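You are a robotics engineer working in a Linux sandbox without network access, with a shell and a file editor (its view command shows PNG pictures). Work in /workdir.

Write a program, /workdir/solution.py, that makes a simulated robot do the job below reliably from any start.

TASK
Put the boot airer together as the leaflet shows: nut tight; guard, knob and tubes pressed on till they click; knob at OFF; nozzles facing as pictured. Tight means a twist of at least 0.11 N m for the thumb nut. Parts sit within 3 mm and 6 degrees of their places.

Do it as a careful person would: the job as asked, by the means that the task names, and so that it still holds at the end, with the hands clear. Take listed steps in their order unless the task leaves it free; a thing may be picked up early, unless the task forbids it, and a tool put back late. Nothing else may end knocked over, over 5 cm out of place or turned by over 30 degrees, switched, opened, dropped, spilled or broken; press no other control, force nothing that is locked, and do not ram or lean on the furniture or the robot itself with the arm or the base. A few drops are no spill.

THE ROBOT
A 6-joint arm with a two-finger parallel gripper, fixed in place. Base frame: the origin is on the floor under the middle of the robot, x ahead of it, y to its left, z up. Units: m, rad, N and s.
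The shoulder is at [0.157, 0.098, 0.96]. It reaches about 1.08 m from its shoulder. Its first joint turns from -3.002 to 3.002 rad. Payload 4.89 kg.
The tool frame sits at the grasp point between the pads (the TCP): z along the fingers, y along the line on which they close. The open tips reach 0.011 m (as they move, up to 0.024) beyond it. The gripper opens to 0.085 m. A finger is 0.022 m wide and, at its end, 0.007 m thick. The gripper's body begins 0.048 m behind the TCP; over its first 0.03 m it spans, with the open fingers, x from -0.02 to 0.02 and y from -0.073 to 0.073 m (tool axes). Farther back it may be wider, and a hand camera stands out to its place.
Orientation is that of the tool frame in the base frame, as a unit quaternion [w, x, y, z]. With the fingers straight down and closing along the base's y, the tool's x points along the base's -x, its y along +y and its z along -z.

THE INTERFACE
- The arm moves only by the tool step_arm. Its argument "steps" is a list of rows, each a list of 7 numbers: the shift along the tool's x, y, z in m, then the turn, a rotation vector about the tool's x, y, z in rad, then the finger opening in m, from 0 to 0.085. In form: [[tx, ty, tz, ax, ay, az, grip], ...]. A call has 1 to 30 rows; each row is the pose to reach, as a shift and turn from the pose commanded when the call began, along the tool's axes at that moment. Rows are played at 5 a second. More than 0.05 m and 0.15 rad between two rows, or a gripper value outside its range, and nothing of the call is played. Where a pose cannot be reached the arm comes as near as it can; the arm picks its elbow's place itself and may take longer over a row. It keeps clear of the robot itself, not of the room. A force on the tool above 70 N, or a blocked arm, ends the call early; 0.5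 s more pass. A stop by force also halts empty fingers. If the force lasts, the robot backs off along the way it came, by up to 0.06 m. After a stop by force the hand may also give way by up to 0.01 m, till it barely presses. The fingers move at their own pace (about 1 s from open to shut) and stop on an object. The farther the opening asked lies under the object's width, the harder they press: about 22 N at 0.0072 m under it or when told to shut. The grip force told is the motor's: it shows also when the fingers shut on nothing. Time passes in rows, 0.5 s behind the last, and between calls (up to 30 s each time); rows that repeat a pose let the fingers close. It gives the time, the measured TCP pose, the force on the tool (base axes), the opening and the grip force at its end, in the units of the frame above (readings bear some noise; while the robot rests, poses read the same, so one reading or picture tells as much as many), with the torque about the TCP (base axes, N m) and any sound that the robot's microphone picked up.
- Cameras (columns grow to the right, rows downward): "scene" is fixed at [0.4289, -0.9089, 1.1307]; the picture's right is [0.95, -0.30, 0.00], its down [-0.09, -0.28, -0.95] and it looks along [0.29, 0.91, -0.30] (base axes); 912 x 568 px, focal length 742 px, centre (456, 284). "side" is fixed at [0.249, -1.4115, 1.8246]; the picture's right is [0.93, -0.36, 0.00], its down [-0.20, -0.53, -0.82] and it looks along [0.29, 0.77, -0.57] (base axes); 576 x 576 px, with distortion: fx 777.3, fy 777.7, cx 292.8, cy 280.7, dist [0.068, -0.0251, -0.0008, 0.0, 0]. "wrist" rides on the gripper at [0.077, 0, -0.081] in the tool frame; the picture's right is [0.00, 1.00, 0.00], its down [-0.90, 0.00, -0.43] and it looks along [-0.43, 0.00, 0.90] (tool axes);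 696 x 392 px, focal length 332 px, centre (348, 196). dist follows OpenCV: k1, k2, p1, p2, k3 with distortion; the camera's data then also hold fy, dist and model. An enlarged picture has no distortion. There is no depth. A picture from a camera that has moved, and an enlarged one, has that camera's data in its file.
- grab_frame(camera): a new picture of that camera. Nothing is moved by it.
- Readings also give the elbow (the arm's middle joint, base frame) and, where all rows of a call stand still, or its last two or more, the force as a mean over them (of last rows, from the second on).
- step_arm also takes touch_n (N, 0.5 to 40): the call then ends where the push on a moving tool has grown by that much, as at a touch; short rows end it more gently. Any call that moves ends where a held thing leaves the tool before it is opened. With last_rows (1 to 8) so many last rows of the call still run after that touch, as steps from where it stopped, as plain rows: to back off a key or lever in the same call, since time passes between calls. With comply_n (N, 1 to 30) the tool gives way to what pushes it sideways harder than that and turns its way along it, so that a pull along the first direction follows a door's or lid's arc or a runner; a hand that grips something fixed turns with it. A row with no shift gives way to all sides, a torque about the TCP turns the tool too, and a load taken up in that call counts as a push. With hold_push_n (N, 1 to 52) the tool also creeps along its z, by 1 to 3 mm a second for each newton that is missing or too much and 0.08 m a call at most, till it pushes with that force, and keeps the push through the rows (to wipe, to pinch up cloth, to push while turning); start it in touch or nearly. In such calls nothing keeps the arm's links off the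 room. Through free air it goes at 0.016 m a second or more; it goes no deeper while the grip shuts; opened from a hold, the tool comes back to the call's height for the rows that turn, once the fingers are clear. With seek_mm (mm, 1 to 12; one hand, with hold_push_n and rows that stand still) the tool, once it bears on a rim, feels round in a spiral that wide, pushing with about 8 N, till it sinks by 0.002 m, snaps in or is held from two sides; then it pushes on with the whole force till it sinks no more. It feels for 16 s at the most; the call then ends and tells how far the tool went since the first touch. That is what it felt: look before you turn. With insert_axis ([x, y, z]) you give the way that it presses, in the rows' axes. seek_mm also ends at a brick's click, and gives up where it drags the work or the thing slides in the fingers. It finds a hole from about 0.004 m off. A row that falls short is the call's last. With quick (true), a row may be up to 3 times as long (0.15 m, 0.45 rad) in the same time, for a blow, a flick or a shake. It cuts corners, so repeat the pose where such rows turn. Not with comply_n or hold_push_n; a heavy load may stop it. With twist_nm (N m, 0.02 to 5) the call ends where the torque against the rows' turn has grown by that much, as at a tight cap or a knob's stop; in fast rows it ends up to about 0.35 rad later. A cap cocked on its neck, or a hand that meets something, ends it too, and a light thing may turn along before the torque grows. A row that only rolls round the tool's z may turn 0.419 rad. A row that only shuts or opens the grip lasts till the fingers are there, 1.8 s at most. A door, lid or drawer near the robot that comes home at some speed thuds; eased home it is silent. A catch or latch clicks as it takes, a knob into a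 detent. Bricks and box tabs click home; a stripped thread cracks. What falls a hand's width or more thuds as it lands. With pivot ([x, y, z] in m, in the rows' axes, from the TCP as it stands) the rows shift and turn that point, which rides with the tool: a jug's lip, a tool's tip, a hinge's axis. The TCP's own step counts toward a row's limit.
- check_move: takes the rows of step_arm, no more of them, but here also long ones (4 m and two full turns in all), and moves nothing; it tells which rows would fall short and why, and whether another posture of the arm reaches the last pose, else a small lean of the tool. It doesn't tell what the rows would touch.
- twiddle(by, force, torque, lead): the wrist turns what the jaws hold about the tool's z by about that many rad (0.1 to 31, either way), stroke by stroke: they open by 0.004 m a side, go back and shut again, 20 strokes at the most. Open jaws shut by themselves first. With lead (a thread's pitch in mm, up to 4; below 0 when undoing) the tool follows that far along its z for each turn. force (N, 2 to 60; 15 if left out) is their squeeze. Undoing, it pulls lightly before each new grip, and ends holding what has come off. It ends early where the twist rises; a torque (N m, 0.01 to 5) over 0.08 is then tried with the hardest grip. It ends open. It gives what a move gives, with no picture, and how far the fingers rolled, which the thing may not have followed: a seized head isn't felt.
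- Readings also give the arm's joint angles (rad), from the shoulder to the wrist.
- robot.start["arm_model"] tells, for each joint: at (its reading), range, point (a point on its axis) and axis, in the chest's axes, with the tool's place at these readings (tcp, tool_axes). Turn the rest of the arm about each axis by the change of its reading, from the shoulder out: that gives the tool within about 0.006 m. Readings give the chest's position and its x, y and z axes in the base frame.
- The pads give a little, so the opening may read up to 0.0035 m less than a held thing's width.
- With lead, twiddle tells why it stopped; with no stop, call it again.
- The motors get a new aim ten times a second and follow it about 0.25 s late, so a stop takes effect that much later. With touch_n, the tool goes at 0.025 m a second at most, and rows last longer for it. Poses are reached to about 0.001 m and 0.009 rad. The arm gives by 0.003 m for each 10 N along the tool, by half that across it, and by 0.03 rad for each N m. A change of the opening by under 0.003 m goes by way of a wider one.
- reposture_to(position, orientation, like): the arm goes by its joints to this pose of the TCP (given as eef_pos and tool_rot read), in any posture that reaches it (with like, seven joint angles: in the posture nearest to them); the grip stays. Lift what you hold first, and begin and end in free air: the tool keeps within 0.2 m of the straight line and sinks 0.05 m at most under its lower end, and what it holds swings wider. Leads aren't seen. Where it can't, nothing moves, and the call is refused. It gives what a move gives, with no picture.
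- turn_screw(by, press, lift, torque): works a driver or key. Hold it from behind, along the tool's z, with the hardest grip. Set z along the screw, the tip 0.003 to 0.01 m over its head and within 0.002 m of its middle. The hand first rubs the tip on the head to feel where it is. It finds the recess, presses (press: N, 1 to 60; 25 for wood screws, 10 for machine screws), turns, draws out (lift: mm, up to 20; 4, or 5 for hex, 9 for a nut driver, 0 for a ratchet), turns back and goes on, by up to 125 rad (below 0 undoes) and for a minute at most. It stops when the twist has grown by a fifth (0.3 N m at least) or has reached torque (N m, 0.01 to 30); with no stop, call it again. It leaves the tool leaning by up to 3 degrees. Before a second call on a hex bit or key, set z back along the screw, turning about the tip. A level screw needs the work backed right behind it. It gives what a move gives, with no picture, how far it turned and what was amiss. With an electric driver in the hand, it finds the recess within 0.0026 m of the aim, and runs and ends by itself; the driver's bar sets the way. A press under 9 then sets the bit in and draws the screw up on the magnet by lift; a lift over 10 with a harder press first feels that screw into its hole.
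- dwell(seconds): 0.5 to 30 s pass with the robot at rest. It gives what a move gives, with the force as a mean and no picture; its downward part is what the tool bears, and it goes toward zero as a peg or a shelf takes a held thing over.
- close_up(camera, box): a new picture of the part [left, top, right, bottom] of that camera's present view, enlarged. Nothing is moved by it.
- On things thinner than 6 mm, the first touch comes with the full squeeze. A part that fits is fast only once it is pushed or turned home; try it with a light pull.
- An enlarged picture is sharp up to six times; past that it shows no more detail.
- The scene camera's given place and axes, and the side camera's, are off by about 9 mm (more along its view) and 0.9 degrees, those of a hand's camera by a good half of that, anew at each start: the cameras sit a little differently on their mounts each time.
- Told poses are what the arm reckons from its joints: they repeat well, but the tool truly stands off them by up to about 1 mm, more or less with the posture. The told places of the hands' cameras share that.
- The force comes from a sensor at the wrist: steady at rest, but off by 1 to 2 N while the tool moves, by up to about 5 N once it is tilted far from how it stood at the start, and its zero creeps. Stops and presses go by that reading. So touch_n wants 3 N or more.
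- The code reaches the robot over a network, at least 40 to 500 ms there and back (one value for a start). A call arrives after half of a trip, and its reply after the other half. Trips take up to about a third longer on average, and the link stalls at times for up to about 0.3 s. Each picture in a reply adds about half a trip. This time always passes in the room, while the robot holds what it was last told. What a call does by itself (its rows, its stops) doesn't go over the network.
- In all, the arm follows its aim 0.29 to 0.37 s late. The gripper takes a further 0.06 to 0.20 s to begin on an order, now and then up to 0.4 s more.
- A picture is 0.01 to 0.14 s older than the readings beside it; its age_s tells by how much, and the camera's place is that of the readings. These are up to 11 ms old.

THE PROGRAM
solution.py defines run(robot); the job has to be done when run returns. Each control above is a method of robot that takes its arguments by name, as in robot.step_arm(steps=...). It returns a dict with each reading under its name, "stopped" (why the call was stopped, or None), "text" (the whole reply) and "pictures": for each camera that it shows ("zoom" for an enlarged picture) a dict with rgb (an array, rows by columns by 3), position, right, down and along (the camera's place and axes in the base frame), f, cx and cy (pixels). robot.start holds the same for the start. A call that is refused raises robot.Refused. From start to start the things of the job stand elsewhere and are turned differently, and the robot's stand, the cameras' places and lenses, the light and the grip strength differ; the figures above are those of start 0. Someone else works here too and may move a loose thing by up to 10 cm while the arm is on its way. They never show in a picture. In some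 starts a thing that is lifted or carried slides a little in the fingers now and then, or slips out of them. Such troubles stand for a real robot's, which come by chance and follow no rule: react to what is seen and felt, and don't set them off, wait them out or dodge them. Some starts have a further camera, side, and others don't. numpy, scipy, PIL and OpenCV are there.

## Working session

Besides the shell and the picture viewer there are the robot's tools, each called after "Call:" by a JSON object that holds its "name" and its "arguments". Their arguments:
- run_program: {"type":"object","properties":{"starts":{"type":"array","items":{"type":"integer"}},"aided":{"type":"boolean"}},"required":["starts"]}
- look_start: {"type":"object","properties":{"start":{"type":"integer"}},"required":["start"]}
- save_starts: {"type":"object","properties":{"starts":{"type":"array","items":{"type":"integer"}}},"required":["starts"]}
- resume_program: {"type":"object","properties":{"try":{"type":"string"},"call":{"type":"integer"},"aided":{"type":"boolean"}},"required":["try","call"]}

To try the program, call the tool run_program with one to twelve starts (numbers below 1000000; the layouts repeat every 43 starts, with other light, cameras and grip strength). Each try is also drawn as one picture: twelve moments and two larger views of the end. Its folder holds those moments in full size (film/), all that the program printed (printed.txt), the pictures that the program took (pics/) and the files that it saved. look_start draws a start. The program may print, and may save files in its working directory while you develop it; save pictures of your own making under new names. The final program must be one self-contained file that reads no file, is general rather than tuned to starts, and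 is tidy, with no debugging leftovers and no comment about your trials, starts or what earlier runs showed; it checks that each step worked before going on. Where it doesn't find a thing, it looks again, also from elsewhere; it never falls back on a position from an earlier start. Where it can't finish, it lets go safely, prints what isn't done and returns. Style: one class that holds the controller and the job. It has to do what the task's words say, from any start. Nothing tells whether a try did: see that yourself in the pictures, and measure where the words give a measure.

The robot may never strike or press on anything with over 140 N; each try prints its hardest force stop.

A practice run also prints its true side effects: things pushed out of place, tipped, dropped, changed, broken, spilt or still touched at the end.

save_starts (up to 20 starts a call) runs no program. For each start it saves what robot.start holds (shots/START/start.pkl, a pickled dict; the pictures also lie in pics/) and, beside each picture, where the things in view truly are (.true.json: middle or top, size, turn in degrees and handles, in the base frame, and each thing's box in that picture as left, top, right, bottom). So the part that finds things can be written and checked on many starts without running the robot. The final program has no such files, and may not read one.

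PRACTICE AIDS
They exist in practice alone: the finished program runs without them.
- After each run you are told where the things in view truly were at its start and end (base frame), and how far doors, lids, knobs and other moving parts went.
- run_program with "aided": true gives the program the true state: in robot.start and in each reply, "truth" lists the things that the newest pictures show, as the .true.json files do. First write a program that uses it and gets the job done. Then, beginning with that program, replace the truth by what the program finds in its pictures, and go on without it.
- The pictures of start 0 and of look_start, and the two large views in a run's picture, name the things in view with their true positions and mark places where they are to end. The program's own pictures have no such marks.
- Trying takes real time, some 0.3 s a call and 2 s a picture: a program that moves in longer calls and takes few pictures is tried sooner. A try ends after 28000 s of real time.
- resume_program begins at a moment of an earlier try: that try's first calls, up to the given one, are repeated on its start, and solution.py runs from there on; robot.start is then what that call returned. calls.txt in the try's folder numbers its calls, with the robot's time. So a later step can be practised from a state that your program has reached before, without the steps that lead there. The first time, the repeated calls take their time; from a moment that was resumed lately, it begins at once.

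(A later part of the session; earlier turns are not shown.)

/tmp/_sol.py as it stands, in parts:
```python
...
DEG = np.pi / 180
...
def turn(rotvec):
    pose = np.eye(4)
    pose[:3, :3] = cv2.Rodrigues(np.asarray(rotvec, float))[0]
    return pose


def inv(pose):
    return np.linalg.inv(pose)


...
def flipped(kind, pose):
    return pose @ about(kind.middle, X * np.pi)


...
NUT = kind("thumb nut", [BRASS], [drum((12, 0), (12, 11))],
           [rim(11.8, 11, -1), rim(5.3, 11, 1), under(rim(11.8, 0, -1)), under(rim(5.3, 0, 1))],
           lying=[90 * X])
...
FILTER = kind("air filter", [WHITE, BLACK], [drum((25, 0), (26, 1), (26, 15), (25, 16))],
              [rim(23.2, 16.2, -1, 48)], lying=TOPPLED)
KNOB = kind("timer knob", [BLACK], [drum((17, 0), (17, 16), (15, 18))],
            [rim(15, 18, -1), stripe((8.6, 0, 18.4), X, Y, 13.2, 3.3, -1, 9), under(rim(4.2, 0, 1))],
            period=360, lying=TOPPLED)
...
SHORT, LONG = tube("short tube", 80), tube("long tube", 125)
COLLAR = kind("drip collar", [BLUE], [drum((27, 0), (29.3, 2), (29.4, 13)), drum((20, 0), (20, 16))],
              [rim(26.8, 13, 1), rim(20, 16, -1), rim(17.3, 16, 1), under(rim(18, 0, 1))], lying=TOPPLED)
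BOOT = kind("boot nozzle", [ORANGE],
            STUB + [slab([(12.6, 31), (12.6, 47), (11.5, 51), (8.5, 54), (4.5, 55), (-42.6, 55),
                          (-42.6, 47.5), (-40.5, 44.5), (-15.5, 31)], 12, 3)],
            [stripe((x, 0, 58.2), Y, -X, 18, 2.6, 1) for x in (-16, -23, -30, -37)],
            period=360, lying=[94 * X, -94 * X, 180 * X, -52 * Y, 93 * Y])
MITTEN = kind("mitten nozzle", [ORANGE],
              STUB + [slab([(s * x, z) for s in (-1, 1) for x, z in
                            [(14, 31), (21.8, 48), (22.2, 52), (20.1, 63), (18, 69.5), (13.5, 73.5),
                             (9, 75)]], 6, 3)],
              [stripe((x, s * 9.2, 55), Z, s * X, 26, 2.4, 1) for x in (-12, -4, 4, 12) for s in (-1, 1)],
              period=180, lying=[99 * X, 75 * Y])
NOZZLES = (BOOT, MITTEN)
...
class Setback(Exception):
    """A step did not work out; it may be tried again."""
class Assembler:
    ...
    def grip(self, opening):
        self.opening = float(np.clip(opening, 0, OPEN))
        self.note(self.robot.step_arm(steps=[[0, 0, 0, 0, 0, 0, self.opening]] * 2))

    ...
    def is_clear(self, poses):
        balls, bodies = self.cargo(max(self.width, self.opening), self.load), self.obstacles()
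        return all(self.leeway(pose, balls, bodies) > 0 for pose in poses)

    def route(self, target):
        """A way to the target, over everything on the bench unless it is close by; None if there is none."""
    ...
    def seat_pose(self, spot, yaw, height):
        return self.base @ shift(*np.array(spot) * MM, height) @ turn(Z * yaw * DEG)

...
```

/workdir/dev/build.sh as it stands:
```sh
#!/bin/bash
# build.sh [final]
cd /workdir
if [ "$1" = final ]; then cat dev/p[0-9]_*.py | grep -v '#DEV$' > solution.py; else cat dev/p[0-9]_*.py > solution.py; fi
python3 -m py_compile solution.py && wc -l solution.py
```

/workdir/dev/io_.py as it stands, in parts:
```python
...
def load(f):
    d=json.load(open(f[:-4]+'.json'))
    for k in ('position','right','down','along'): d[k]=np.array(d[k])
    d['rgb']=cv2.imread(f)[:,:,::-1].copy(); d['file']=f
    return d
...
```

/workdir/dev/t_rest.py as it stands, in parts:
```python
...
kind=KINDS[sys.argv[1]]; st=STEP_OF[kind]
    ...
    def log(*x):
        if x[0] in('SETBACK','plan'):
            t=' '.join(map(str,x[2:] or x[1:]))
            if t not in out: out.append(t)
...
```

```bash
cd /workdir; export OMP_NUM_THREADS=1; cat > dev/hook_mix.py <<'E'
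def hook(self):
    import os
    for slot in range(99):
        try:
            os.mkdir(f"/tmp/slot{slot}"); break
        except FileExistsError: pass
        except OSError: slot = int(abs(self.base[0, 3]) * 1e6) % 12; break
    rng = np.random.default_rng(int(abs(self.base[0, 3]) * 1e6))
    role = int(rng.integers(0, 12)) if slot == 0 else slot
    self.log("HOOK slot", slot, "role", role, os.getcwd())
    self.limit = 2000
    if role % 4 == 1:
        nut = [p for p in self.parts if p.kind is NUT][0]
        nut.pose = flipped(NUT, nut.pose); self.reversed = nut
        self.log("HOOK nut reversed")
        return
    if role % 4 == 3:
        return
    todo = [NOZZLES[rng.integers(2)], [KNOB, SHORT, COLLAR, MITTEN, BOOT, FILTER][rng.integers(6)]]
    travel = self.travel

    def dropping(target):
        if not self.load or self.load.kind not in todo:
            return travel(target)
        todo.remove(self.load.kind)
        for _ in range(30):
            spot = [(-122, rng.uniform(-150, 150)), (rng.uniform(-80, 0), 192), (rng.uniform(-80, 0), -192)][max(0, rng.integers(-1, 3))]
            place = self.seat_pose(spot, rng.uniform(0, 360), 0.05) @ turn(X * 35 * DEG * (not self.load.kind.flat))
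            T = place @ inv(self.load.hold)
            if self.is_clear([T]) and self.route(T):
                travel(T)
                self.log("HOOK drop", self.load.kind.name, spot)
                o = self.opening
                self.grip(self.width + 0.007); self.grip(o)
                raise Setback("dropped on purpose")
        return travel(target)
    self.travel = dropping
E
cp dev/hook_mix.py dev/hook.py; rm -rf /tmp/slot*; timeout 400 python3 dev/t_rest.py 'thumb nut' 8 1; bash dev/build.sh
```

```text
   1 r0.74 [124.3  24.3   2.2] tilt 90.0 yaw 132.2 ['the thumb nut could not be gripped where it lay']
   1 r0.51 [-105.4  -62.9   12.2] tilt 90.0 yaw 53.8 ['0.2 (0, 30.0, 0, 46) aside', 'the thumb nut could not be gripped where it lay']
   1 r0.44 [-117.   -30.3   12.2] tilt 90.0 yaw 33.3 ['0.2 (1, 30.0, 0, 66) aside', 'the thumb nut could not be gripped where it lay']
thumb nut 1 2/7s X/19s X/50s 2/6s X/77s 2/6s 2/8s 2/13s
1833 solution.py
```

Call:
{"name": "run_program", "arguments": {"starts": [108,110,111,113,115,130,133,135,137,139,141,143], "aided": true}}

```text
start 108: the program crashed; ended at 49 s after 32 calls; force stops 0; side effects: none; picture: runs/037_start108/film.png
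truly, at the start (base frame, m): heater base middle [0.675, 0.023, 0.793], turned -89.0 degrees; fan wheel middle [0.528, 0.129, 0.759], turned 68.0 degrees; air filter middle [0.423, -0.142, 0.758], turned 70.0 degrees; seal ring middle [0.456, 0.328, 0.761], turned -89.0 degrees; boot nozzle middle [0.509, 0.409, 0.779], turned 17.0 degrees; drip collar middle [0.609, 0.469, 0.758], turned -45.0 degrees; seal ring middle [0.469, -0.291, 0.761], turned -89.0 degrees; boot nozzle middle [0.925, -0.28, 0.769], turned -133.0 degrees; drip collar middle [0.446, -0.43, 0.758], turned 119.0 degrees; seal ring middle [0.458, 0.253, 0.761], turned -89.0 degrees; mitten nozzle middle [0.466, 0.51, 0.779], turned -178.0 degrees; seal ring middle [0.468, -0.216, 0.761], turned -89.0 degrees; mitten nozzle middle [0.545, -0.455, 0.779], turned -127.0 degrees; thumb nut middle [0.665, 0.221, 0.755], turned -81.0 degrees; fan guard middle [0.434, 0.052, 0.775], turned 178.0 degrees; timer knob middle [0.5, -0.15, 0.759], turned -143.0 degrees
truly, at the end (base frame, m): heater base middle [0.675, 0.023, 0.793], turned -89.0 degrees; fan wheel middle [0.528, 0.129, 0.759], turned 68.0 degrees; air filter middle [0.423, -0.142, 0.758], turned 70.0 degrees; seal ring middle [0.456, 0.328, 0.761], turned -89.0 degrees; boot nozzle middle [0.509, 0.409, 0.779], turned 17.0 degrees; drip collar middle [0.609, 0.469, 0.758], turned -45.0 degrees; seal ring middle [0.469, -0.291, 0.761], turned -89.0 degrees; boot nozzle middle [0.925, -0.28, 0.769], turned -133.0 degrees; drip collar middle [0.446, -0.43, 0.758], turned 119.0 degrees; seal ring middle [0.458, 0.253, 0.761], turned -89.0 degrees; mitten nozzle middle [0.466, 0.51, 0.779], turned -178.0 degrees; seal ring middle [0.468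, -0.216, 0.761], turned -89.0 degrees; mitten nozzle middle [0.545, -0.455, 0.779], turned -127.0 degrees; thumb nut middle [0.665, 0.221, 0.755], turned -81.0 degrees; fan guard middle [0.434, 0.052, 0.775], turned 178.0 degrees; timer knob middle [0.5, -0.15, 0.759], turned -143.0 degrees
Traceback (most recent call last):
  File "solution.py", line 1833, in run
    Assembler(robot).work()
    ~~~~~~~~~~~~~~~~~~~~~^^
  File "solution.py", line 1823, in work
    self.do_step(step)
    ~~~~~~~~~~~~^^^^^^
  File "solution.py", line 1791, in do_step
    if self.doubt > 1 or not self.look_ahead(step):
                             ~~~~~~~~~~~~~~~^^^^^^
  File "solution.py", line 1509, in look_ahead
    return any(self.make_reachable(part, step, step.spots)
  File "solution.py", line 1509, in <genexpr>
    return any(self.make_reachable(part, step, step.spots)
               ~~~~~~~~~~~~~~~~~~~^^^^^^^^^^^^^^^^^^^^^^^^
  File "solution.py", line 1487, in make_reachable
    if self.move_aside(part, suits):
       ~~~~~~~~~~~~~~~^^^^^^^^^^^^^
  File "solution.py", line 1453, in move_aside
    for place in self.free_places(part):
                 ~~~~~~~~~~~~~~~~^^^^^^
  File "solution.py", line 1233, in free_places
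    for pose, drop in self.attitudes(part):
                      ~~~~~~~~~~~~~~^^^^^^
  File "solution.py", line 1228, in attitudes
    return slants * (kind.flat and kind is not NUT) + sides
           ~~~~~~~^~~~~~~~~~~~~~~~~~~~~~~~~~~~~~~~~
TypeError: can't multiply sequence by non-int of type 'numpy.bool'

start 110: the program ran to its end; ended at 1192 s after 496 calls; force stops 0; side effects: none; picture: runs/037_start110/film.png
truly, at the start (base frame, m): heater base middle [0.775, 0.035, 0.793], turned -90.0 degrees; fan wheel middle [0.515, 0.17, 0.759], turned 138.0 degrees; air filter middle [0.634, -0.02, 0.758], turned -22.0 degrees; seal ring middle [0.563, 0.345, 0.761], turned -90.0 degrees; boot nozzle middle [0.634, 0.062, 0.779], turned 111.0 degrees; drip collar middle [0.624, 0.483, 0.758], turned 127.0 degrees; seal ring middle [0.563, -0.275, 0.761], turned -90.0 degrees; boot nozzle middle [0.635, -0.102, 0.779], turned 62.0 degrees; drip collar middle [0.877, -0.35, 0.758], turned -154.0 degrees; seal ring middle [0.563, 0.27, 0.761], turned -90.0 degrees; mitten nozzle middle [0.775, 0.391, 0.789], turned -47.0 degrees; seal ring middle [0.563, -0.2, 0.761], turned -90.0 degrees; mitten nozzle middle [0.688, -0.2, 0.789], turned -90.0 degrees; thumb nut middle [0.503, 0.012, 0.751], turned -9.0 degrees; fan guard middle [0.614, 0.151, 0.775], turned 166.0 degrees; timer knob middle [0.507, -0.108, 0.757], turned 63.0 degrees
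truly, at the end (base frame, m): heater base middle [0.775, 0.035, 0.793], turned -90.0 degrees; fan wheel middle [0.735, 0.075, 0.819], turned 135.0 degrees; air filter middle [0.735, 0.075, 0.855], turned 23.0 degrees; seal ring middle [0.824, -0.027, 0.807], turned -89.0 degrees; boot nozzle middle [0.811, 0.097, 0.946], turned -90.0 degrees; drip collar middle [0.825, -0.027, 0.818], turned 127.0 degrees; seal ring middle [0.824, 0.097, 0.807], turned -90.0 degrees; boot nozzle middle [0.811, -0.027, 0.946], turned -90.0 degrees; drip collar middle [0.825, 0.097, 0.818], turned -152.0 degrees; seal ring middle [0.755, -0.092, 0.807], turned -151.0 degrees; mitten nozzle middle [0.755, 0.163, 0.911], turned -89.0 degrees; seal ring middle [0.755, 0.163, 0.807], turned -90.0 degrees; mitten nozzle middle [0.755, -0.093, 0.911], turned 90.0 degrees; thumb nut middle [0.735, 0.075, 0.834], turned -67.0 degrees; fan guard middle [0.735, 0.075, 0.829], turned 166.0 degrees; timer knob middle [0.729, -0.017, 0.813], turned -90.0 degrees
Trying again: the thumb nut is not where it was.
Trying again: the thumb nut is the wrong way up.
The boot airer is assembled.

start 111: the program ran to its end; ended at 1196 s after 583 calls; force stops 0; side effects: none; picture: runs/037_start111/film.png
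truly, at the start (base frame, m): heater base middle [0.776, 0.139, 0.793], turned -90.0 degrees; fan wheel middle [0.635, 0.067, 0.759], turned 102.0 degrees; air filter middle [0.637, -0.106, 0.758], turned -65.0 degrees; seal ring middle [0.565, 0.45, 0.761], turned -90.0 degrees; boot nozzle middle [0.839, 0.379, 0.779], turned -22.0 degrees; drip collar middle [0.577, 0.602, 0.755], turned -5.0 degrees; seal ring middle [0.563, -0.17, 0.761], turned -90.0 degrees; boot nozzle middle [0.82, -0.252, 0.779], turned 148.0 degrees; drip collar middle [0.575, -0.023, 0.758], turned 96.0 degrees; seal ring middle [0.565, 0.375, 0.761], turned -90.0 degrees; mitten nozzle middle [0.53, 0.187, 0.789], turned 150.0 degrees; seal ring middle [0.563, -0.095, 0.761], turned -90.0 degrees; mitten nozzle middle [0.697, -0.248, 0.789], turned 104.0 degrees; thumb nut middle [0.518, 0.339, 0.755], turned 91.0 degrees; fan guard middle [0.522, 0.085, 0.775], turned -100.0 degrees; timer knob middle [0.613, 0.218, 0.759], turned -169.0 degrees
truly, at the end (base frame, m): heater base middle [0.776, 0.139, 0.793], turned -90.0 degrees; fan wheel middle [0.736, 0.18, 0.819], turned 106.0 degrees; air filter middle [0.736, 0.18, 0.855], turned -65.0 degrees; seal ring middle [0.755, 0.012, 0.807], turned -151.0 degrees; boot nozzle middle [0.812, 0.077, 0.946], turned -91.0 degrees; drip collar middle [0.827, 0.201, 0.818], turned -41.0 degrees; seal ring middle [0.825, 0.076, 0.807], turned -91.0 degrees; boot nozzle middle [0.812, 0.201, 0.946], turned -90.0 degrees; drip collar middle [0.825, 0.078, 0.818], turned 107.0 degrees; seal ring middle [0.826, 0.201, 0.807], turned -91.0 degrees; mitten nozzle middle [0.757, 0.268, 0.911], turned -91.0 degrees; seal ring middle [0.757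, 0.267, 0.807], turned -90.0 degrees; mitten nozzle middle [0.755, 0.011, 0.911], turned -90.0 degrees; thumb nut middle [0.736, 0.179, 0.834], turned 99.0 degrees; fan guard middle [0.736, 0.179, 0.829], turned -100.0 degrees; timer knob middle [0.73, 0.087, 0.813], turned -90.0 degrees
Trying again: the drip collar is not where it was.
Trying again: dropped on purpose.
Trying again: dropped on purpose.
Trying again: the boot nozzle is not where it was.
Trying again: the boot nozzle is not where it was.
The boot airer is assembled.

start 113: the program ran to its end; ended at 1354 s after 534 calls; force stops 0; side effects: none; picture: runs/037_start113/film.png
truly, at the start (base frame, m): heater base middle [0.625, 0.035, 0.793], turned -90.0 degrees; fan wheel middle [0.479, 0.088, 0.759], turned 1.0 degrees; air filter middle [0.417, -0.054, 0.758], turned -22.0 degrees; seal ring middle [0.413, 0.345, 0.761], turned -90.0 degrees; boot nozzle middle [0.547, 0.467, 0.779], turned -21.0 degrees; drip collar middle [0.661, 0.387, 0.758], turned -123.0 degrees; seal ring middle [0.413, -0.275, 0.761], turned -90.0 degrees; boot nozzle middle [0.535, -0.377, 0.779], turned -69.0 degrees; drip collar middle [0.431, -0.439, 0.753], turned 14.0 degrees; seal ring middle [0.413, 0.27, 0.761], turned -90.0 degrees; mitten nozzle middle [0.438, 0.427, 0.789], turned 145.0 degrees; seal ring middle [0.413, -0.2, 0.761], turned -90.0 degrees; mitten nozzle middle [0.719, -0.254, 0.789], turned -9.0 degrees; thumb nut middle [0.422, -0.129, 0.755], turned -64.0 degrees; fan guard middle [0.397, 0.077, 0.775], turned 47.0 degrees; timer knob middle [0.355, -0.271, 0.756], turned 166.0 degrees
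truly, at the end (base frame, m): heater base middle [0.625, 0.035, 0.793], turned -90.0 degrees; fan wheel middle [0.585, 0.076, 0.819], turned 0.0 degrees; air filter middle [0.586, 0.075, 0.855], turned -22.0 degrees; seal ring middle [0.674, 0.098, 0.807], turned -90.0 degrees; boot nozzle middle [0.661, -0.027, 0.946], turned -90.0 degrees; drip collar middle [0.674, 0.098, 0.818], turned -74.0 degrees; seal ring middle [0.604, -0.092, 0.807], turned -88.0 degrees; boot nozzle middle [0.661, 0.098, 0.946], turned -90.0 degrees; drip collar middle [0.675, -0.026, 0.818], turned -74.0 degrees; seal ring middle [0.675, -0.026, 0.807], turned -90.0 degrees; mitten nozzle middle [0.605, -0.093, 0.911], turned 90.0 degrees; seal ring middle [0.605, 0.164, 0.807], turned -120.0 degrees; mitten nozzle middle [0.605, 0.163, 0.911], turned -91.0 degrees; thumb nut middle [0.585, 0.075, 0.834], turned 8.0 degrees; fan guard middle [0.585, 0.075, 0.829], turned 47.0 degrees; timer knob middle [0.579, -0.017, 0.813], turned -90.0 degrees
Trying again: the thumb nut is the wrong way up.
Trying again: the short tube slipped from the fingers.
The boot airer is assembled.

start 115: the program ran to its end; ended at 892 s after 394 calls; force stops 0; side effects: none; picture: runs/037_start115/film.png
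truly, at the start (base frame, m): heater base middle [0.775, 0.035, 0.793], turned -90.0 degrees; fan wheel middle [0.523, 0.104, 0.759], turned 74.0 degrees; air filter middle [0.611, -0.132, 0.758], turned 100.0 degrees; seal ring middle [0.563, 0.345, 0.761], turned -90.0 degrees; boot nozzle middle [0.717, 0.463, 0.779], turned -50.0 degrees; drip collar middle [0.54, 0.432, 0.758], turned 152.0 degrees; seal ring middle [0.563, -0.275, 0.761], turned -90.0 degrees; boot nozzle middle [0.58, -0.47, 0.757], turned -141.0 degrees; drip collar middle [0.861, -0.315, 0.758], turned 83.0 degrees; seal ring middle [0.563, 0.27, 0.761], turned -90.0 degrees; mitten nozzle middle [0.877, 0.308, 0.789], turned -3.0 degrees; seal ring middle [0.563, -0.2, 0.761], turned -90.0 degrees; mitten nozzle middle [0.624, -0.357, 0.789], turned -2.0 degrees; thumb nut middle [0.626, 0.333, 0.755], turned 131.0 degrees; fan guard middle [0.587, -0.034, 0.775], turned -5.0 degrees; timer knob middle [0.505, -0.058, 0.756], turned -111.0 degrees
truly, at the end (base frame, m): heater base middle [0.775, 0.035, 0.793], turned -90.0 degrees; fan wheel middle [0.735, 0.075, 0.819], turned 74.0 degrees; air filter middle [0.734, 0.076, 0.855], turned 101.0 degrees; seal ring middle [0.825, -0.027, 0.807], turned -91.0 degrees; boot nozzle middle [0.812, 0.097, 0.946], turned -90.0 degrees; drip collar middle [0.826, 0.097, 0.818], turned 156.0 degrees; seal ring middle [0.825, 0.097, 0.807], turned -90.0 degrees; boot nozzle middle [0.811, -0.027, 0.946], turned -90.0 degrees; drip collar middle [0.825, -0.027, 0.818], turned 81.0 degrees; seal ring middle [0.754, -0.093, 0.807], turned -88.0 degrees; mitten nozzle middle [0.755, -0.093, 0.911], turned 91.0 degrees; seal ring middle [0.755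, 0.164, 0.807], turned -90.0 degrees; mitten nozzle middle [0.755, 0.164, 0.911], turned 90.0 degrees; thumb nut middle [0.735, 0.075, 0.834], turned -102.0 degrees; fan guard middle [0.735, 0.075, 0.829], turned -5.0 degrees; timer knob middle [0.729, -0.017, 0.813], turned -91.0 degrees
Trying again: the thumb nut is not where it was.
The boot airer is assembled.

start 130: the program ran to its end; ended at 979 s after 463 calls; force stops 0; side effects: none; picture: runs/037_start130/film.png
truly, at the start (base frame, m): heater base middle [0.624, 0.045, 0.793], turned -89.0 degrees; fan wheel middle [0.42, 0.214, 0.759], turned 102.0 degrees; air filter middle [0.43, -0.066, 0.758], turned -84.0 degrees; seal ring middle [0.407, 0.351, 0.761], turned -89.0 degrees; boot nozzle middle [0.572, 0.489, 0.779], turned 73.0 degrees; drip collar middle [0.62, 0.321, 0.758], turned 125.0 degrees; seal ring middle [0.417, -0.269, 0.761], turned -89.0 degrees; boot nozzle middle [0.396, -0.14, 0.779], turned 86.0 degrees; drip collar middle [0.498, -0.17, 0.758], turned 121.0 degrees; seal ring middle [0.408, 0.276, 0.761], turned -89.0 degrees; mitten nozzle middle [0.589, 0.238, 0.789], turned -174.0 degrees; seal ring middle [0.416, -0.194, 0.761], turned -89.0 degrees; mitten nozzle middle [0.552, -0.342, 0.789], turned -44.0 degrees; thumb nut middle [0.609, 0.419, 0.755], turned -68.0 degrees; fan guard middle [0.378, 0.028, 0.775], turned 67.0 degrees; timer knob middle [0.355, -0.066, 0.755], turned -144.0 degrees
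truly, at the end (base frame, m): heater base middle [0.624, 0.045, 0.793], turned -89.0 degrees; fan wheel middle [0.583, 0.085, 0.819], turned 110.0 degrees; air filter middle [0.584, 0.085, 0.855], turned 69.0 degrees; seal ring middle [0.602, 0.173, 0.807], turned -119.0 degrees; boot nozzle middle [0.659, 0.107, 0.946], turned -89.0 degrees; drip collar middle [0.675, -0.017, 0.818], turned 53.0 degrees; seal ring middle [0.673, 0.108, 0.807], turned -88.0 degrees; boot nozzle middle [0.661, -0.017, 0.946], turned -87.0 degrees; drip collar middle [0.673, 0.107, 0.818], turned 125.0 degrees; seal ring middle [0.605, -0.083, 0.807], turned 0.0 degrees; mitten nozzle middle [0.601, 0.172, 0.911], turned -88.0 degrees; seal ring middle [0.675, -0.016, 0.807], turned -28.0 degrees; mitten nozzle middle [0.606, -0.084, 0.911], turned -90.0 degrees; thumb nut middle [0.583, 0.084, 0.834], turned -16.0 degrees; fan guard middle [0.583, 0.084, 0.829], turned 67.0 degrees; timer knob middle [0.579, -0.008, 0.813], turned -89.0 degrees
Trying again: dropped on purpose.
Trying again: dropped on purpose.
The boot airer is assembled.

start 133: the program ran to its end; ended at 1116 s after 502 calls; force stops 0; side effects: none; picture: runs/037_start133/film.png
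truly, at the start (base frame, m): heater base middle [0.734, 0.107, 0.793], turned -90.0 degrees; fan wheel middle [0.558, 0.045, 0.759], turned -169.0 degrees; air filter middle [0.479, 0.033, 0.758], turned -66.0 degrees; seal ring middle [0.52, 0.415, 0.761], turned -90.0 degrees; boot nozzle middle [0.668, 0.451, 0.779], turned -18.0 degrees; drip collar middle [0.536, 0.577, 0.754], turned 55.0 degrees; seal ring middle [0.525, -0.205, 0.761], turned -90.0 degrees; boot nozzle middle [0.664, -0.226, 0.779], turned -113.0 degrees; drip collar middle [0.548, -0.31, 0.758], turned -166.0 degrees; seal ring middle [0.52, 0.34, 0.761], turned -90.0 degrees; mitten nozzle middle [0.485, 0.465, 0.789], turned 0.0 degrees; seal ring middle [0.524, -0.13, 0.761], turned -90.0 degrees; mitten nozzle middle [0.755, -0.102, 0.789], turned 90.0 degrees; thumb nut middle [0.486, 0.285, 0.755], turned 88.0 degrees; fan guard middle [0.49, 0.179, 0.775], turned 20.0 degrees; timer knob middle [0.566, 0.118, 0.759], turned 67.0 degrees
truly, at the end (base frame, m): heater base middle [0.734, 0.107, 0.793], turned -90.0 degrees; fan wheel middle [0.694, 0.147, 0.819], turned -164.0 degrees; air filter middle [0.695, 0.146, 0.855], turned -66.0 degrees; seal ring middle [0.716, -0.021, 0.807], turned -61.0 degrees; boot nozzle middle [0.771, 0.045, 0.946], turned -89.0 degrees; drip collar middle [0.784, 0.045, 0.818], turned 147.0 degrees; seal ring middle [0.784, 0.169, 0.807], turned -89.0 degrees; boot nozzle middle [0.77, 0.169, 0.946], turned -89.0 degrees; drip collar middle [0.784, 0.17, 0.818], turned -163.0 degrees; seal ring middle [0.714, 0.235, 0.807], turned -89.0 degrees; mitten nozzle middle [0.713, 0.234, 0.911], turned -89.0 degrees; seal ring middle [0.785,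 0.045, 0.807], turned -85.0 degrees; mitten nozzle middle [0.715, -0.022, 0.911], turned -89.0 degrees; thumb nut middle [0.694, 0.147, 0.834], turned -105.0 degrees; fan guard middle [0.694, 0.147, 0.829], turned 20.0 degrees; timer knob middle [0.689, 0.055, 0.813], turned -89.0 degrees
Trying again: the thumb nut is the wrong way up.
Trying again: the thumb nut is not where it was.
The boot airer is assembled.

start 135: the program ran to its end; ended at 1348 s after 529 calls; force stops 0; side effects: none; picture: runs/037_start135/film.png
truly, at the start (base frame, m): heater base middle [0.725, 0.185, 0.793], turned -90.0 degrees; fan wheel middle [0.59, 0.253, 0.759], turned 164.0 degrees; air filter middle [0.505, 0.122, 0.758], turned 23.0 degrees; seal ring middle [0.513, 0.495, 0.761], turned -90.0 degrees; boot nozzle middle [0.612, 0.653, 0.769], turned 40.0 degrees; drip collar middle [0.526, 0.605, 0.758], turned 2.0 degrees; seal ring middle [0.513, -0.125, 0.761], turned -90.0 degrees; boot nozzle middle [0.537, 0.044, 0.779], turned -76.0 degrees; drip collar middle [0.759, -0.207, 0.758], turned 75.0 degrees; seal ring middle [0.513, 0.42, 0.761], turned -90.0 degrees; mitten nozzle middle [0.656, 0.555, 0.789], turned 119.0 degrees; seal ring middle [0.513, -0.05, 0.761], turned -90.0 degrees; mitten nozzle middle [0.903, -0.187, 0.755], turned -85.0 degrees; thumb nut middle [0.697, 0.444, 0.755], turned -179.0 degrees; fan guard middle [0.478, 0.23, 0.775], turned -4.0 degrees; timer knob middle [0.83, -0.066, 0.759], turned -16.0 degrees
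truly, at the end (base frame, m): heater base middle [0.725, 0.185, 0.793], turned -90.0 degrees; fan wheel middle [0.685, 0.225, 0.819], turned 156.0 degrees; air filter middle [0.685, 0.225, 0.855], turned 54.0 degrees; seal ring middle [0.774, 0.247, 0.807], turned -90.0 degrees; boot nozzle middle [0.761, 0.247, 0.946], turned -90.0 degrees; drip collar middle [0.775, 0.123, 0.818], turned -3.0 degrees; seal ring middle [0.705, 0.058, 0.807], turned -90.0 degrees; boot nozzle middle [0.761, 0.124, 0.946], turned -90.0 degrees; drip collar middle [0.775, 0.247, 0.818], turned 70.0 degrees; seal ring middle [0.775, 0.123, 0.807], turned -88.0 degrees; mitten nozzle middle [0.704, 0.057, 0.911], turned 91.0 degrees; seal ring middle [0.705, 0.314, 0.807], turned -91.0 degrees; mitten nozzle middle [0.705, 0.313, 0.911], turned -90.0 degrees; thumb nut middle [0.685, 0.225, 0.834], turned -174.0 degrees; fan guard middle [0.685, 0.225, 0.829], turned -4.0 degrees; timer knob middle [0.679, 0.133, 0.813], turned -89.0 degrees
Trying again: dropped on purpose.
Trying again: dropped on purpose.
Trying again: the boot nozzle could not be gripped where it lay.
Trying again: the camera could not be brought over the bench.
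The boot airer is assembled.

start 137: the program ran to its end; ended at 1531 s after 626 calls; force stops 0; side effects: none; picture: runs/037_start137/film.png
truly, at the start (base frame, m): heater base middle [0.826, 0.195, 0.793], turned -91.0 degrees; fan wheel middle [0.681, 0.332, 0.759], turned -91.0 degrees; air filter middle [0.688, 0.201, 0.758], turned -66.0 degrees; seal ring middle [0.618, 0.508, 0.761], turned -91.0 degrees; boot nozzle middle [0.877, 0.589, 0.779], turned -105.0 degrees; drip collar middle [0.646, 0.684, 0.748], turned 47.0 degrees; seal ring middle [0.61, -0.112, 0.761], turned -91.0 degrees; boot nozzle middle [0.675, -0.002, 0.779], turned 170.0 degrees; drip collar middle [0.692, -0.194, 0.758], turned -177.0 degrees; seal ring middle [0.617, 0.433, 0.761], turned -91.0 degrees; mitten nozzle middle [0.811, 0.446, 0.789], turned -36.0 degrees; seal ring middle [0.611, -0.037, 0.761], turned -91.0 degrees; mitten nozzle middle [0.793, -0.226, 0.789], turned -19.0 degrees; thumb nut middle [0.605, 0.373, 0.755], turned 83.0 degrees; fan guard middle [0.57, 0.274, 0.775], turned -60.0 degrees; timer knob middle [0.912, -0.051, 0.759], turned 109.0 degrees
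truly, at the end (base frame, m): heater base middle [0.826, 0.195, 0.793], turned -91.0 degrees; fan wheel middle [0.787, 0.235, 0.819], turned -76.0 degrees; air filter middle [0.787, 0.236, 0.855], turned -65.0 degrees; seal ring middle [0.804, 0.068, 0.807], turned -116.0 degrees; boot nozzle middle [0.861, 0.133, 0.946], turned -91.0 degrees; drip collar middle [0.876, 0.257, 0.818], turned 16.0 degrees; seal ring middle [0.876, 0.256, 0.807], turned -91.0 degrees; boot nozzle middle [0.863, 0.257, 0.946], turned -91.0 degrees; drip collar middle [0.875, 0.132, 0.818], turned 174.0 degrees; seal ring middle [0.807, 0.324, 0.807], turned -91.0 degrees; mitten nozzle middle [0.805, 0.068, 0.911], turned 90.0 degrees; seal ring middle [0.875, 0.132, 0.807], turned -90.0 degrees; mitten nozzle middle [0.808, 0.324, 0.911], turned 90.0 degrees; thumb nut middle [0.787, 0.236, 0.834], turned 65.0 degrees; fan guard middle [0.787, 0.236, 0.829], turned -59.0 degrees; timer knob middle [0.779, 0.144, 0.813], turned -90.0 degrees
Trying again: a move ended early (stopped in row 10: the held thing left the tool; the commanded pose is now the measured one).
Trying again: dropped on purpose.
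Trying again: the long tube slipped from the fingers.
Trying again: dropped on purpose.
Trying again: the drip collar could not be gripped where it lay.
The boot airer is assembled.

start 139: the program ran to its end; ended at 810 s after 374 calls; force stops 0; side effects: none; picture: runs/037_start139/film.png
truly, at the start (base frame, m): heater base middle [0.625, 0.085, 0.793], turned -90.0 degrees; fan wheel middle [0.582, 0.495, 0.759], turned 173.0 degrees; air filter middle [0.475, 0.118, 0.758], turned 18.0 degrees; seal ring middle [0.413, 0.395, 0.761], turned -90.0 degrees; boot nozzle middle [0.387, 0.481, 0.779], turned 75.0 degrees; drip collar middle [0.414, 0.562, 0.753], turned 121.0 degrees; seal ring middle [0.413, -0.225, 0.761], turned -90.0 degrees; boot nozzle middle [0.622, -0.328, 0.779], turned 42.0 degrees; drip collar middle [0.538, -0.343, 0.758], turned -3.0 degrees; seal ring middle [0.413, 0.32, 0.761], turned -90.0 degrees; mitten nozzle middle [0.418, 0.213, 0.789], turned -95.0 degrees; seal ring middle [0.413, -0.15, 0.761], turned -90.0 degrees; mitten nozzle middle [0.493, -0.162, 0.789], turned -149.0 degrees; thumb nut middle [0.649, 0.453, 0.755], turned 71.0 degrees; fan guard middle [0.379, 0.127, 0.775], turned 50.0 degrees; timer knob middle [0.383, -0.033, 0.759], turned -63.0 degrees
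truly, at the end (base frame, m): heater base middle [0.625, 0.085, 0.793], turned -90.0 degrees; fan wheel middle [0.585, 0.125, 0.819], turned 180.0 degrees; air filter middle [0.586, 0.125, 0.855], turned 3.0 degrees; seal ring middle [0.605, -0.042, 0.807], turned -119.0 degrees; boot nozzle middle [0.661, 0.147, 0.946], turned -90.0 degrees; drip collar middle [0.675, 0.023, 0.818], turned 20.0 degrees; seal ring middle [0.675, 0.023, 0.807], turned -89.0 degrees; boot nozzle middle [0.661, 0.023, 0.946], turned -89.0 degrees; drip collar middle [0.676, 0.147, 0.818], turned -2.0 degrees; seal ring middle [0.605, 0.212, 0.807], turned -91.0 degrees; mitten nozzle middle [0.605, -0.043, 0.911], turned 90.0 degrees; seal ring middle [0.674, 0.147, 0.807], turned -88.0 degrees; mitten nozzle middle [0.605, 0.213, 0.911], turned 91.0 degrees; thumb nut middle [0.585, 0.125, 0.834], turned 67.0 degrees; fan guard middle [0.585, 0.125, 0.829], turned 50.0 degrees; timer knob middle [0.579, 0.033, 0.813], turned -90.0 degrees
The boot airer is assembled.

start 141: the program ran to its end; ended at 1008 s after 486 calls; force stops 0; side effects: none; picture: runs/037_start141/film.png
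truly, at the start (base frame, m): heater base middle [0.776, 0.032, 0.793], turned -89.0 degrees; fan wheel middle [0.627, 0.164, 0.759], turned -89.0 degrees; air filter middle [0.549, -0.068, 0.758], turned 169.0 degrees; seal ring middle [0.558, 0.338, 0.761], turned -89.0 degrees; boot nozzle middle [0.712, 0.321, 0.779], turned -133.0 degrees; drip collar middle [0.818, 0.437, 0.758], turned 18.0 degrees; seal ring middle [0.571, -0.282, 0.761], turned -89.0 degrees; boot nozzle middle [0.879, -0.284, 0.779], turned 158.0 degrees; drip collar middle [0.775, -0.179, 0.758], turned 101.0 degrees; seal ring middle [0.56, 0.263, 0.761], turned -89.0 degrees; mitten nozzle middle [0.618, 0.25, 0.789], turned -4.0 degrees; seal ring middle [0.569, -0.207, 0.761], turned -89.0 degrees; mitten nozzle middle [0.806, -0.389, 0.789], turned 128.0 degrees; thumb nut middle [0.529, 0.444, 0.755], turned 1.0 degrees; fan guard middle [0.603, 0.067, 0.775], turned 12.0 degrees; timer knob middle [0.693, -0.371, 0.759], turned -15.0 degrees
truly, at the end (base frame, m): heater base middle [0.776, 0.032, 0.793], turned -89.0 degrees; fan wheel middle [0.736, 0.072, 0.819], turned -89.0 degrees; air filter middle [0.736, 0.071, 0.855], turned 169.0 degrees; seal ring middle [0.825, 0.095, 0.807], turned -90.0 degrees; boot nozzle middle [0.814, -0.029, 0.946], turned -89.0 degrees; drip collar middle [0.825, 0.095, 0.818], turned 13.0 degrees; seal ring middle [0.759, -0.096, 0.807], turned -119.0 degrees; boot nozzle middle [0.811, 0.095, 0.946], turned -89.0 degrees; drip collar middle [0.828, -0.028, 0.818], turned -13.0 degrees; seal ring middle [0.754, 0.159, 0.807], turned -90.0 degrees; mitten nozzle middle [0.754, 0.159, 0.911], turned -90.0 degrees; seal ring middle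 [0.827, -0.028, 0.807], turned -89.0 degrees; mitten nozzle middle [0.759, -0.097, 0.911], turned 89.0 degrees; thumb nut middle [0.736, 0.071, 0.834], turned 8.0 degrees; fan guard middle [0.736, 0.071, 0.829], turned 13.0 degrees; timer knob middle [0.731, -0.021, 0.813], turned -88.0 degrees
Trying again: dropped on purpose.
Trying again: dropped on purpose.
Trying again: the boot nozzle could not be gripped where it lay.
The boot airer is assembled.

start 143: the program ran to its end; ended at 1143 s after 507 calls; force stops 0; side effects: none; picture: runs/037_start143/film.png
truly, at the start (base frame, m): heater base middle [0.675, 0.085, 0.793], turned -90.0 degrees; fan wheel middle [0.528, 0.22, 0.759], turned -90.0 degrees; air filter middle [0.525, 0.03, 0.758], turned 100.0 degrees; seal ring middle [0.463, 0.395, 0.761], turned -90.0 degrees; boot nozzle middle [0.722, 0.417, 0.779], turned 4.0 degrees; drip collar middle [0.578, 0.519, 0.758], turned 81.0 degrees; seal ring middle [0.463, -0.225, 0.761], turned -90.0 degrees; boot nozzle middle [0.7, -0.148, 0.779], turned 81.0 degrees; drip collar middle [0.528, -0.372, 0.756], turned -104.0 degrees; seal ring middle [0.463, 0.32, 0.761], turned -90.0 degrees; mitten nozzle middle [0.495, 0.472, 0.789], turned 168.0 degrees; seal ring middle [0.463, -0.15, 0.761], turned -90.0 degrees; mitten nozzle middle [0.462, 0.042, 0.789], turned -87.0 degrees; thumb nut middle [0.532, -0.07, 0.755], turned 66.0 degrees; fan guard middle [0.458, 0.117, 0.775], turned 171.0 degrees; timer knob middle [0.548, -0.253, 0.759], turned -34.0 degrees
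truly, at the end (base frame, m): heater base middle [0.675, 0.085, 0.793], turned -90.0 degrees; fan wheel middle [0.635, 0.126, 0.819], turned -90.0 degrees; air filter middle [0.635, 0.126, 0.855], turned 101.0 degrees; seal ring middle [0.654, -0.043, 0.807], turned -120.0 degrees; boot nozzle middle [0.711, 0.023, 0.946], turned -89.0 degrees; drip collar middle [0.725, 0.148, 0.818], turned 77.0 degrees; seal ring middle [0.655, 0.214, 0.807], turned -90.0 degrees; boot nozzle middle [0.711, 0.147, 0.946], turned -90.0 degrees; drip collar middle [0.725, 0.024, 0.818], turned -16.0 degrees; seal ring middle [0.725, 0.148, 0.807], turned -89.0 degrees; mitten nozzle middle [0.655, -0.043, 0.911], turned 90.0 degrees; seal ring middle [0.724, 0.023, 0.807], turned -86.0 degrees; mitten nozzle middle [0.655, 0.213, 0.911], turned 90.0 degrees; thumb nut middle [0.635, 0.125, 0.834], turned -23.0 degrees; fan guard middle [0.635, 0.125, 0.829], turned -145.0 degrees; timer knob middle [0.629, 0.033, 0.813], turned -90.0 degrees
Trying again: the thumb nut was missed.
Trying again: dropped on purpose.
Trying again: dropped on purpose.
The boot airer is assembled.
```

```bash
cd /workdir; rm dev/hook.py; grep -h "thread" runs/037_*/log.txt; for s in 135 110 115 143; do echo == $s; grep -v found runs/037_start$s/log.txt | grep -B6 -A5 -E "SETBACK (the cam|the thumb nut (is not|was m)|the boot nozzle could)" | cut -c1-170; done
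```

```text
282 #43   thread 0.81 [0.4 1.0 -6.8 | 1.1 -0.4 -0.1]
469 #66   thread 0.84 [0.4 0.6 0.2 | 1.1 0.1 0.0]
131 #24   thread 0.93 [0.3 -0.0 0.1 | 0.9 -0.6 0.0]
325 #36   thread 0.83 [0.2 -0.2 -6.6 | 0.6 0.2 -0.0]
503 #59   thread 0.88 [0.5 0.4 0.6 | 0.7 0.4 0.0]
212 #36   thread 0.94 [0.9 0.4 0.8 | 0.2 -1.1 -0.0]
138 #24   thread 0.89 [0.4 0.2 0.3 | 0.0 -0.7 -0.0]
218 #31   thread 0.81 [-0.1 0.9 -6.0 | 0.2 -1.0 -0.0]
442 #65   thread 0.87 [0.6 0.7 0.5 | 0.2 -1.0 -0.0]
152 #24   thread 0.83 [0.8 0.2 0.5 | 1.1 -0.6 0.0]
380 #54   thread 0.86 [0.5 0.5 0.6 | 1.0 -0.7 0.0]
141 #24   thread 0.88 [0.4 0.4 0.6 | 0.8 -0.6 -0.0]
125 #24   thread 0.86 [0.5 0.1 0.2 | 0.8 0.3 0.0]
212 #36   thread 0.86 [0.7 0.3 0.4 | 1.0 0.1 0.0]
== 135
1134 #131   hold 0.98 [-0.5 -0.3 -0.3 | 0.1 0.0 0.2] 0.0301
1140 #131     stopped in row 10: the force on the tool changed by as much as was asked; the commanded pose now lies on the row's line, as far along as the tool got None [
1140 #131   lower 5 True [49.7 -60.8 166.9 | 0.1 0.2 0.1] 0.0301
1144 #132   seated 0.99 [-0.8 0.7 -1.1 | 0.2 1.3 0.1]
1144 #132 push boot nozzle [-42.2 199.4 30.0 | 83.3 -144.2 10.9] [-0.043 -0.012  0.   ]
1188 #132   pushed [-84.6 187.1 30.8 | 83.2 -144.2 11.1] [1.9, 0.8, 2.8]
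1190 #132 SETBACK the boot nozzle could not be gripped where it lay
1190 #132 SETBACK the camera could not be brought over the bench
1266 #142 base 0.46 [-0.1 0.1 0.0 | 0.0 0.0 -0.1]
1266 #142 plan boot nozzle 5.8 (0, 0.0, 50, 44) aside
1287 #143   inspect 1.0 [-1.2 -0.4 -1.4 | -0.2 0.4 -0.1] [-152.3 137.5 7.9 | -59.0 -27.3 -117.3]
1287 #143 plan boot nozzle 5.8 (0, 0.0, 50, 44) aside
1290 #144   inspect 0.99 [0.1 0.2 0.0 | 0.2 0.4 -0.0] [-152.2 137.4 8.0 | -58.5 -27.3 -117.4]
== 110
176 #26   grip [0.6 0.4 -0.4 | -0.0 -0.4 0.1] 0.0231 38.2 [0.1, 0.6, 2.6]
183 #27   hold 0.88 [-1.0 0.3 0.7 | 0.1 1.2 0.3] 0.0231
191 #27 plan thumb nut 2.1 (0, 0.0, 0, 38) ((-40, 40), 0)
195 #28   inspect 0.69 [-2.4 0.1 -5.9 | 2.7 40.8 4.6] [-154.0 -392.0 0.6 | 1.4 1.1 -29.2]
195 #28 plan thumb nut 0.0 (0, 0.0, 0, 38) ((-40, 40), 0)
200 #29   inspect 0.38 [0.0 -0.1 0.5 | 1.5 0.6 0.0] [-153.9 -392.2 0.5 | 1.5 0.6 0.0]
200 #29 SETBACK the thumb nut is not where it was
232 #39 base 0.49 [0.1 -0.2 0.0 | 0.0 0.0 -0.0]
232 #39 plan thumb nut 0.3 (0, 300.0, 0, 38) ((-40, 40), 60)
254 #40   inspect 0.87 [-0.0 0.1 -0.0 | 1.1 -0.2 0.0] [-63.2 -409.8 -0.0 | 1.1 -0.2 0.0]
254 #40 plan thumb nut 0.3 (0, 300.0, 0, 38) ((-40, 40), 60)
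256 #41   inspect 0.81 [-0.1 -0.0 -0.5 | 1.3 0.4 -0.0] [-63.4 -410.0 -0.5 | 1.3 0.4 -0.0]
== 115
107 #19   lower 5 True [-40.1 40.1 58.9 | -0.1 0.3 30.0] 0.0192
110 #20   seated 0.96 [-0.1 -0.2 -1.6 | -0.1 -1.0 -0.7]
110 #20 plan thumb nut 0.0 (0, 0.0, 0, 38) ((-40, 40), 0)
114 #21   inspect 0.84 [-0.6 0.1 -0.3 | 0.5 0.9 -0.0] [-149.6 298.1 -0.3 | 0.5 0.9 -0.0]
114 #21 plan thumb nut 0.0 (0, 0.0, 0, 38) ((-40, 40), 0)
116 #22   inspect 0.52 [1.0 -1.1 -2.7 | -1.3 -0.7 -2.4] [-148.5 297.0 -2.7 | -1.3 -0.7 -2.4]
116 #22 SETBACK the thumb nut is not where it was
152 #32 base 0.56 [0.0 0.2 0.0 | 0.0 0.0 0.0]
152 #32 plan thumb nut 0.7 (0, 255.0, 0, 38) ((-40, 40), 105)
184 #33   inspect 0.81 [0.8 0.5 2.3 | -0.9 1.2 0.0] [-102.4 283.8 2.3 | -0.9 1.2 0.0]
184 #33 plan thumb nut 0.7 (0, 255.0, 0, 38) ((-40, 40), 105)
186 #34   inspect 0.79 [-0.8 -0.6 0.1 | -0.3 -1.1 0.0] [-103.1 283.3 0.1 | -0.3 -1.1 0.0]
== 143
110 #20   seated 0.96 [0.7 0.4 -1.4 | 0.3 -0.7 0.1]
110 #20 plan thumb nut 0.0 (0, 0.0, 0, 38) ((-40, 40), 0)
114 #21   inspect 0.92 [-0.7 0.3 0.2 | 0.2 1.4 0.0] [-143.4 -154.7 0.2 | 0.2 1.4 0.0]
114 #21 plan thumb nut 0.0 (0, 0.0, 0, 38) ((-40, 40), 0)
116 #22   inspect 0.91 [0.0 -0.1 -0.3 | 0.1 1.1 0.0] [-143.3 -154.9 -0.3 | 0.1 1.1 0.0]
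122 #22   grip [-0.1 -0.1 0.5 | -0.4 -0.2 0.1] 0.0159 0.0 [0.0, 0.0, 0.3]
125 #22 SETBACK the thumb nut was missed
157 #32 base 0.56 [0.1 -0.1 0.0 | 0.0 0.0 -0.0]
157 #32 plan thumb nut 1.6 (0, 90.0, 0, 38) ((-40, 40), 270)
184 #33   inspect 0.93 [-0.3 -0.4 -0.2 | -0.3 0.8 -0.0] [-190.7 -93.9 -0.2 | -0.3 0.8 -0.0]
184 #33 plan thumb nut 1.6 (0, 90.0, 0, 38) ((-40, 40), 270)
186 #34   inspect 0.91 [0.3 0.2 -1.1 | -0.7 0.3 0.0] [-190.4 -93.7 -1.1 | -0.7 0.3 -0.0]
```

```bash
cd /workdir; for s in 111 133 137 141; do echo == $s; grep -E "found (boot|thumb)|^[0-9]+ #[0-9]+ [^f]" runs/037_start$s/log.txt | grep -B4 -A4 -E "SETBACK .*(is not where|could not)" | cut -c1-150; done
```

```text
== 111
608 #79   lower 5 True [49.8 62.0 58.0 | 0.1 0.2 0.1] 0.0317
611 #80   seated 0.86 [-0.2 0.1 -2.4 | -0.0 0.2 0.0]
611 #80 plan drip collar 0.7 (0, 0.0, 0, 72) ((50, -62), 0)
617 #81   inspect 0.04 [-7.7 1.4 3.1 | 1.6 34.7 -0.4] [-199.8 468.4 -1.9 | 17.0 15.2 -87.0]
617 #81 SETBACK the drip collar is not where it was
655 #91 base 0.58 [-0.2 0.3 0.0 | 0.0 0.0 -0.1]
655 #91 found boot nozzle 0.99 [66.8 252.4 -1.0 | -0.6 1.5 67.9]
655 #91 found boot nozzle 1.0 [39.1 -402.9 -0.3 | 1.4 0.4 -121.6]
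655 #91 plan drip collar 0.4 (0, 0.0, 0, 72) ((50, -62), 0)
--
1017 #146 plan boot nozzle 24.2 (4, 270.0, -90, 48) aside
1022 #147   inspect 0.45 [-2.4 4.1 -0.2 | 9.9 5.0 1.3] [-140.9 165.9 25.7 | 95.6 47.7 32.5]
1022 #147 plan boot nozzle 25.5 (4, 270.0, -100, 48) aside
1024 #148   inspect 0.4 [-0.1 -3.4 -2.0 | -8.2 -0.5 1.2] [-143.2 167.5 22.9 | 88.8 43.1 35.5]
1024 #148 SETBACK the boot nozzle is not where it was
1057 #158 base 0.56 [-0.2 0.6 0.0 | 0.0 0.0 -0.1]
1057 #158 found boot nozzle 0.42 [-134.1 104.8 19.2 | -89.8 31.7 -27.4]
1057 #158 plan boot nozzle 27.8 (4, 255.0, 100, 48) aside
1078 #159   inspect 0.99 [2.7 9.6 1.2 | 30.7 -1.6 -24.6] [-131.8 103.8 9.4 | -66.8 2.5 -48.7]
--
1099 #162   hold 0.97 [1.1 1.0 -0.4 | 1.6 -1.1 0.2] 0.0346
1102 #162     stopped in row 13: the force on the tool changed by as much as was asked; the commanded pose now lies on the row's line, as far along as
1106 #162 plan boot nozzle 12.4 (3, -90.0, 40, 75) ((50, 62), 0)
1109 #163   inspect 0.24 [2.3 1.7 -2.2 | -1.8 -3.0 -15.8] [-143.7 9.7 8.9 | -19.7 -68.1 56.6]
1109 #163 SETBACK the boot nozzle is not where it was
1139 #173 base 0.56 [-0.2 0.3 0.0 | 0.0 0.0 -0.1]
1139 #173 found boot nozzle 0.97 [-149.9 6.5 19.5 | -70.2 -75.8 69.5]
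1139 #173 plan boot nozzle 14.5 (3, -90.0, 40, 75) ((50, 62), 0)
1155 #174   inspect 1.0 [-1.1 -0.3 -1.3 | -0.5 1.3 1.0] [-148.6 5.5 19.9 | -71.9 -74.8 68.9]
== 133
354 #49 plan thumb nut 3.5 (0, 0.0, 20, 38) ((-40, 40), 0)
358 #50   inspect 0.76 [0.6 3.0 4.9 | -11.0 3.1 -0.5] [-169.1 120.9 10.8 | 12.5 -36.9 63.1]
358 #50 plan thumb nut 2.6 (0, 345.0, 0, 38) ((-40, 40), 15)
362 #51   inspect 0.98 [-2.5 -0.8 -11.7 | 2.0 37.5 4.9] [-165.4 124.3 -0.1 | 0.1 0.8 56.5]
362 #51 SETBACK the thumb nut is not where it was
393 #61 base 0.53 [0.1 0.1 0.0 | 0.0 0.0 0.1]
393 #61 found boot nozzle 0.99 [-59.4 357.8 -0.4 | -0.6 1.1 71.3]
393 #61 found boot nozzle 0.99 [-60.0 -337.8 -0.8 | 0.4 1.1 -23.8]
393 #61 found thumb nut 0.88 [-164.3 124.2 0.2 | -3.6 -1.7 -0.0]
== 137
1222 #146     stopped in row 12: the force on the tool changed by as much as was asked; the commanded pose now lies on the row's line, as far along as
1225 #146 push drip collar [-80.9 -185.5 30.4 | -84.3 143.8 11.2] [ 0.043 -0.012  0.   ]
1266 #146     stopped in row 7: the force on the tool changed by as much as was asked; the commanded pose now lies on the row's line, as far along as 
1266 #146   pushed [-66.3 -190.1 31.1 | -84.5 143.7 10.8] [-1.1, 0.0, -0.3]
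1269 #146 SETBACK the drip collar could not be gripped where it lay
1300 #156 base 0.47 [-0.2 -0.1 0.0 | 0.0 0.0 0.0]
1300 #156 found boot nozzle 1.0 [-169.4 -0.4 -0.8 | 1.1 1.1 -98.8]
1300 #156 found boot nozzle 0.95 [-149.9 124.5 19.7 | 85.0 -48.1 -44.0]
1300 #156 plan drip collar 2.5 (0, 75.0, -10, 72) ((50, 62), 285)
== 141
849 #122   lower 5 True [49.5 -61.5 166.2 | -0.2 0.1 0.0] 0.03
852 #123   seated 0.98 [-1.0 0.4 -1.3 | 0.3 1.3 -0.6]
852 #123 push boot nozzle [-112.8 161.9 29.5 | 168.1 -47.0 22.0] [-0.012 -0.043  0.   ]
897 #123   pushed [-125.6 119.4 29.5 | 167.9 -47.2 22.1] [0.5, 0.8, -0.1]
899 #123 SETBACK the boot nozzle could not be gripped where it lay
929 #133 base 0.52 [-0.2 0.3 0.0 | 0.0 0.0 -0.1]
929 #133 found boot nozzle 0.94 [-145.4 51.6 18.7 | -91.7 24.8 -22.7]
929 #133 plan boot nozzle 25.1 (4, 75.0, -80, 48) aside
946 #134   inspect 0.95 [0.1 0.0 -0.1 | 0.3 -0.5 0.4] [-145.3 51.5 18.6 | -91.4 24.6 -22.0]
```

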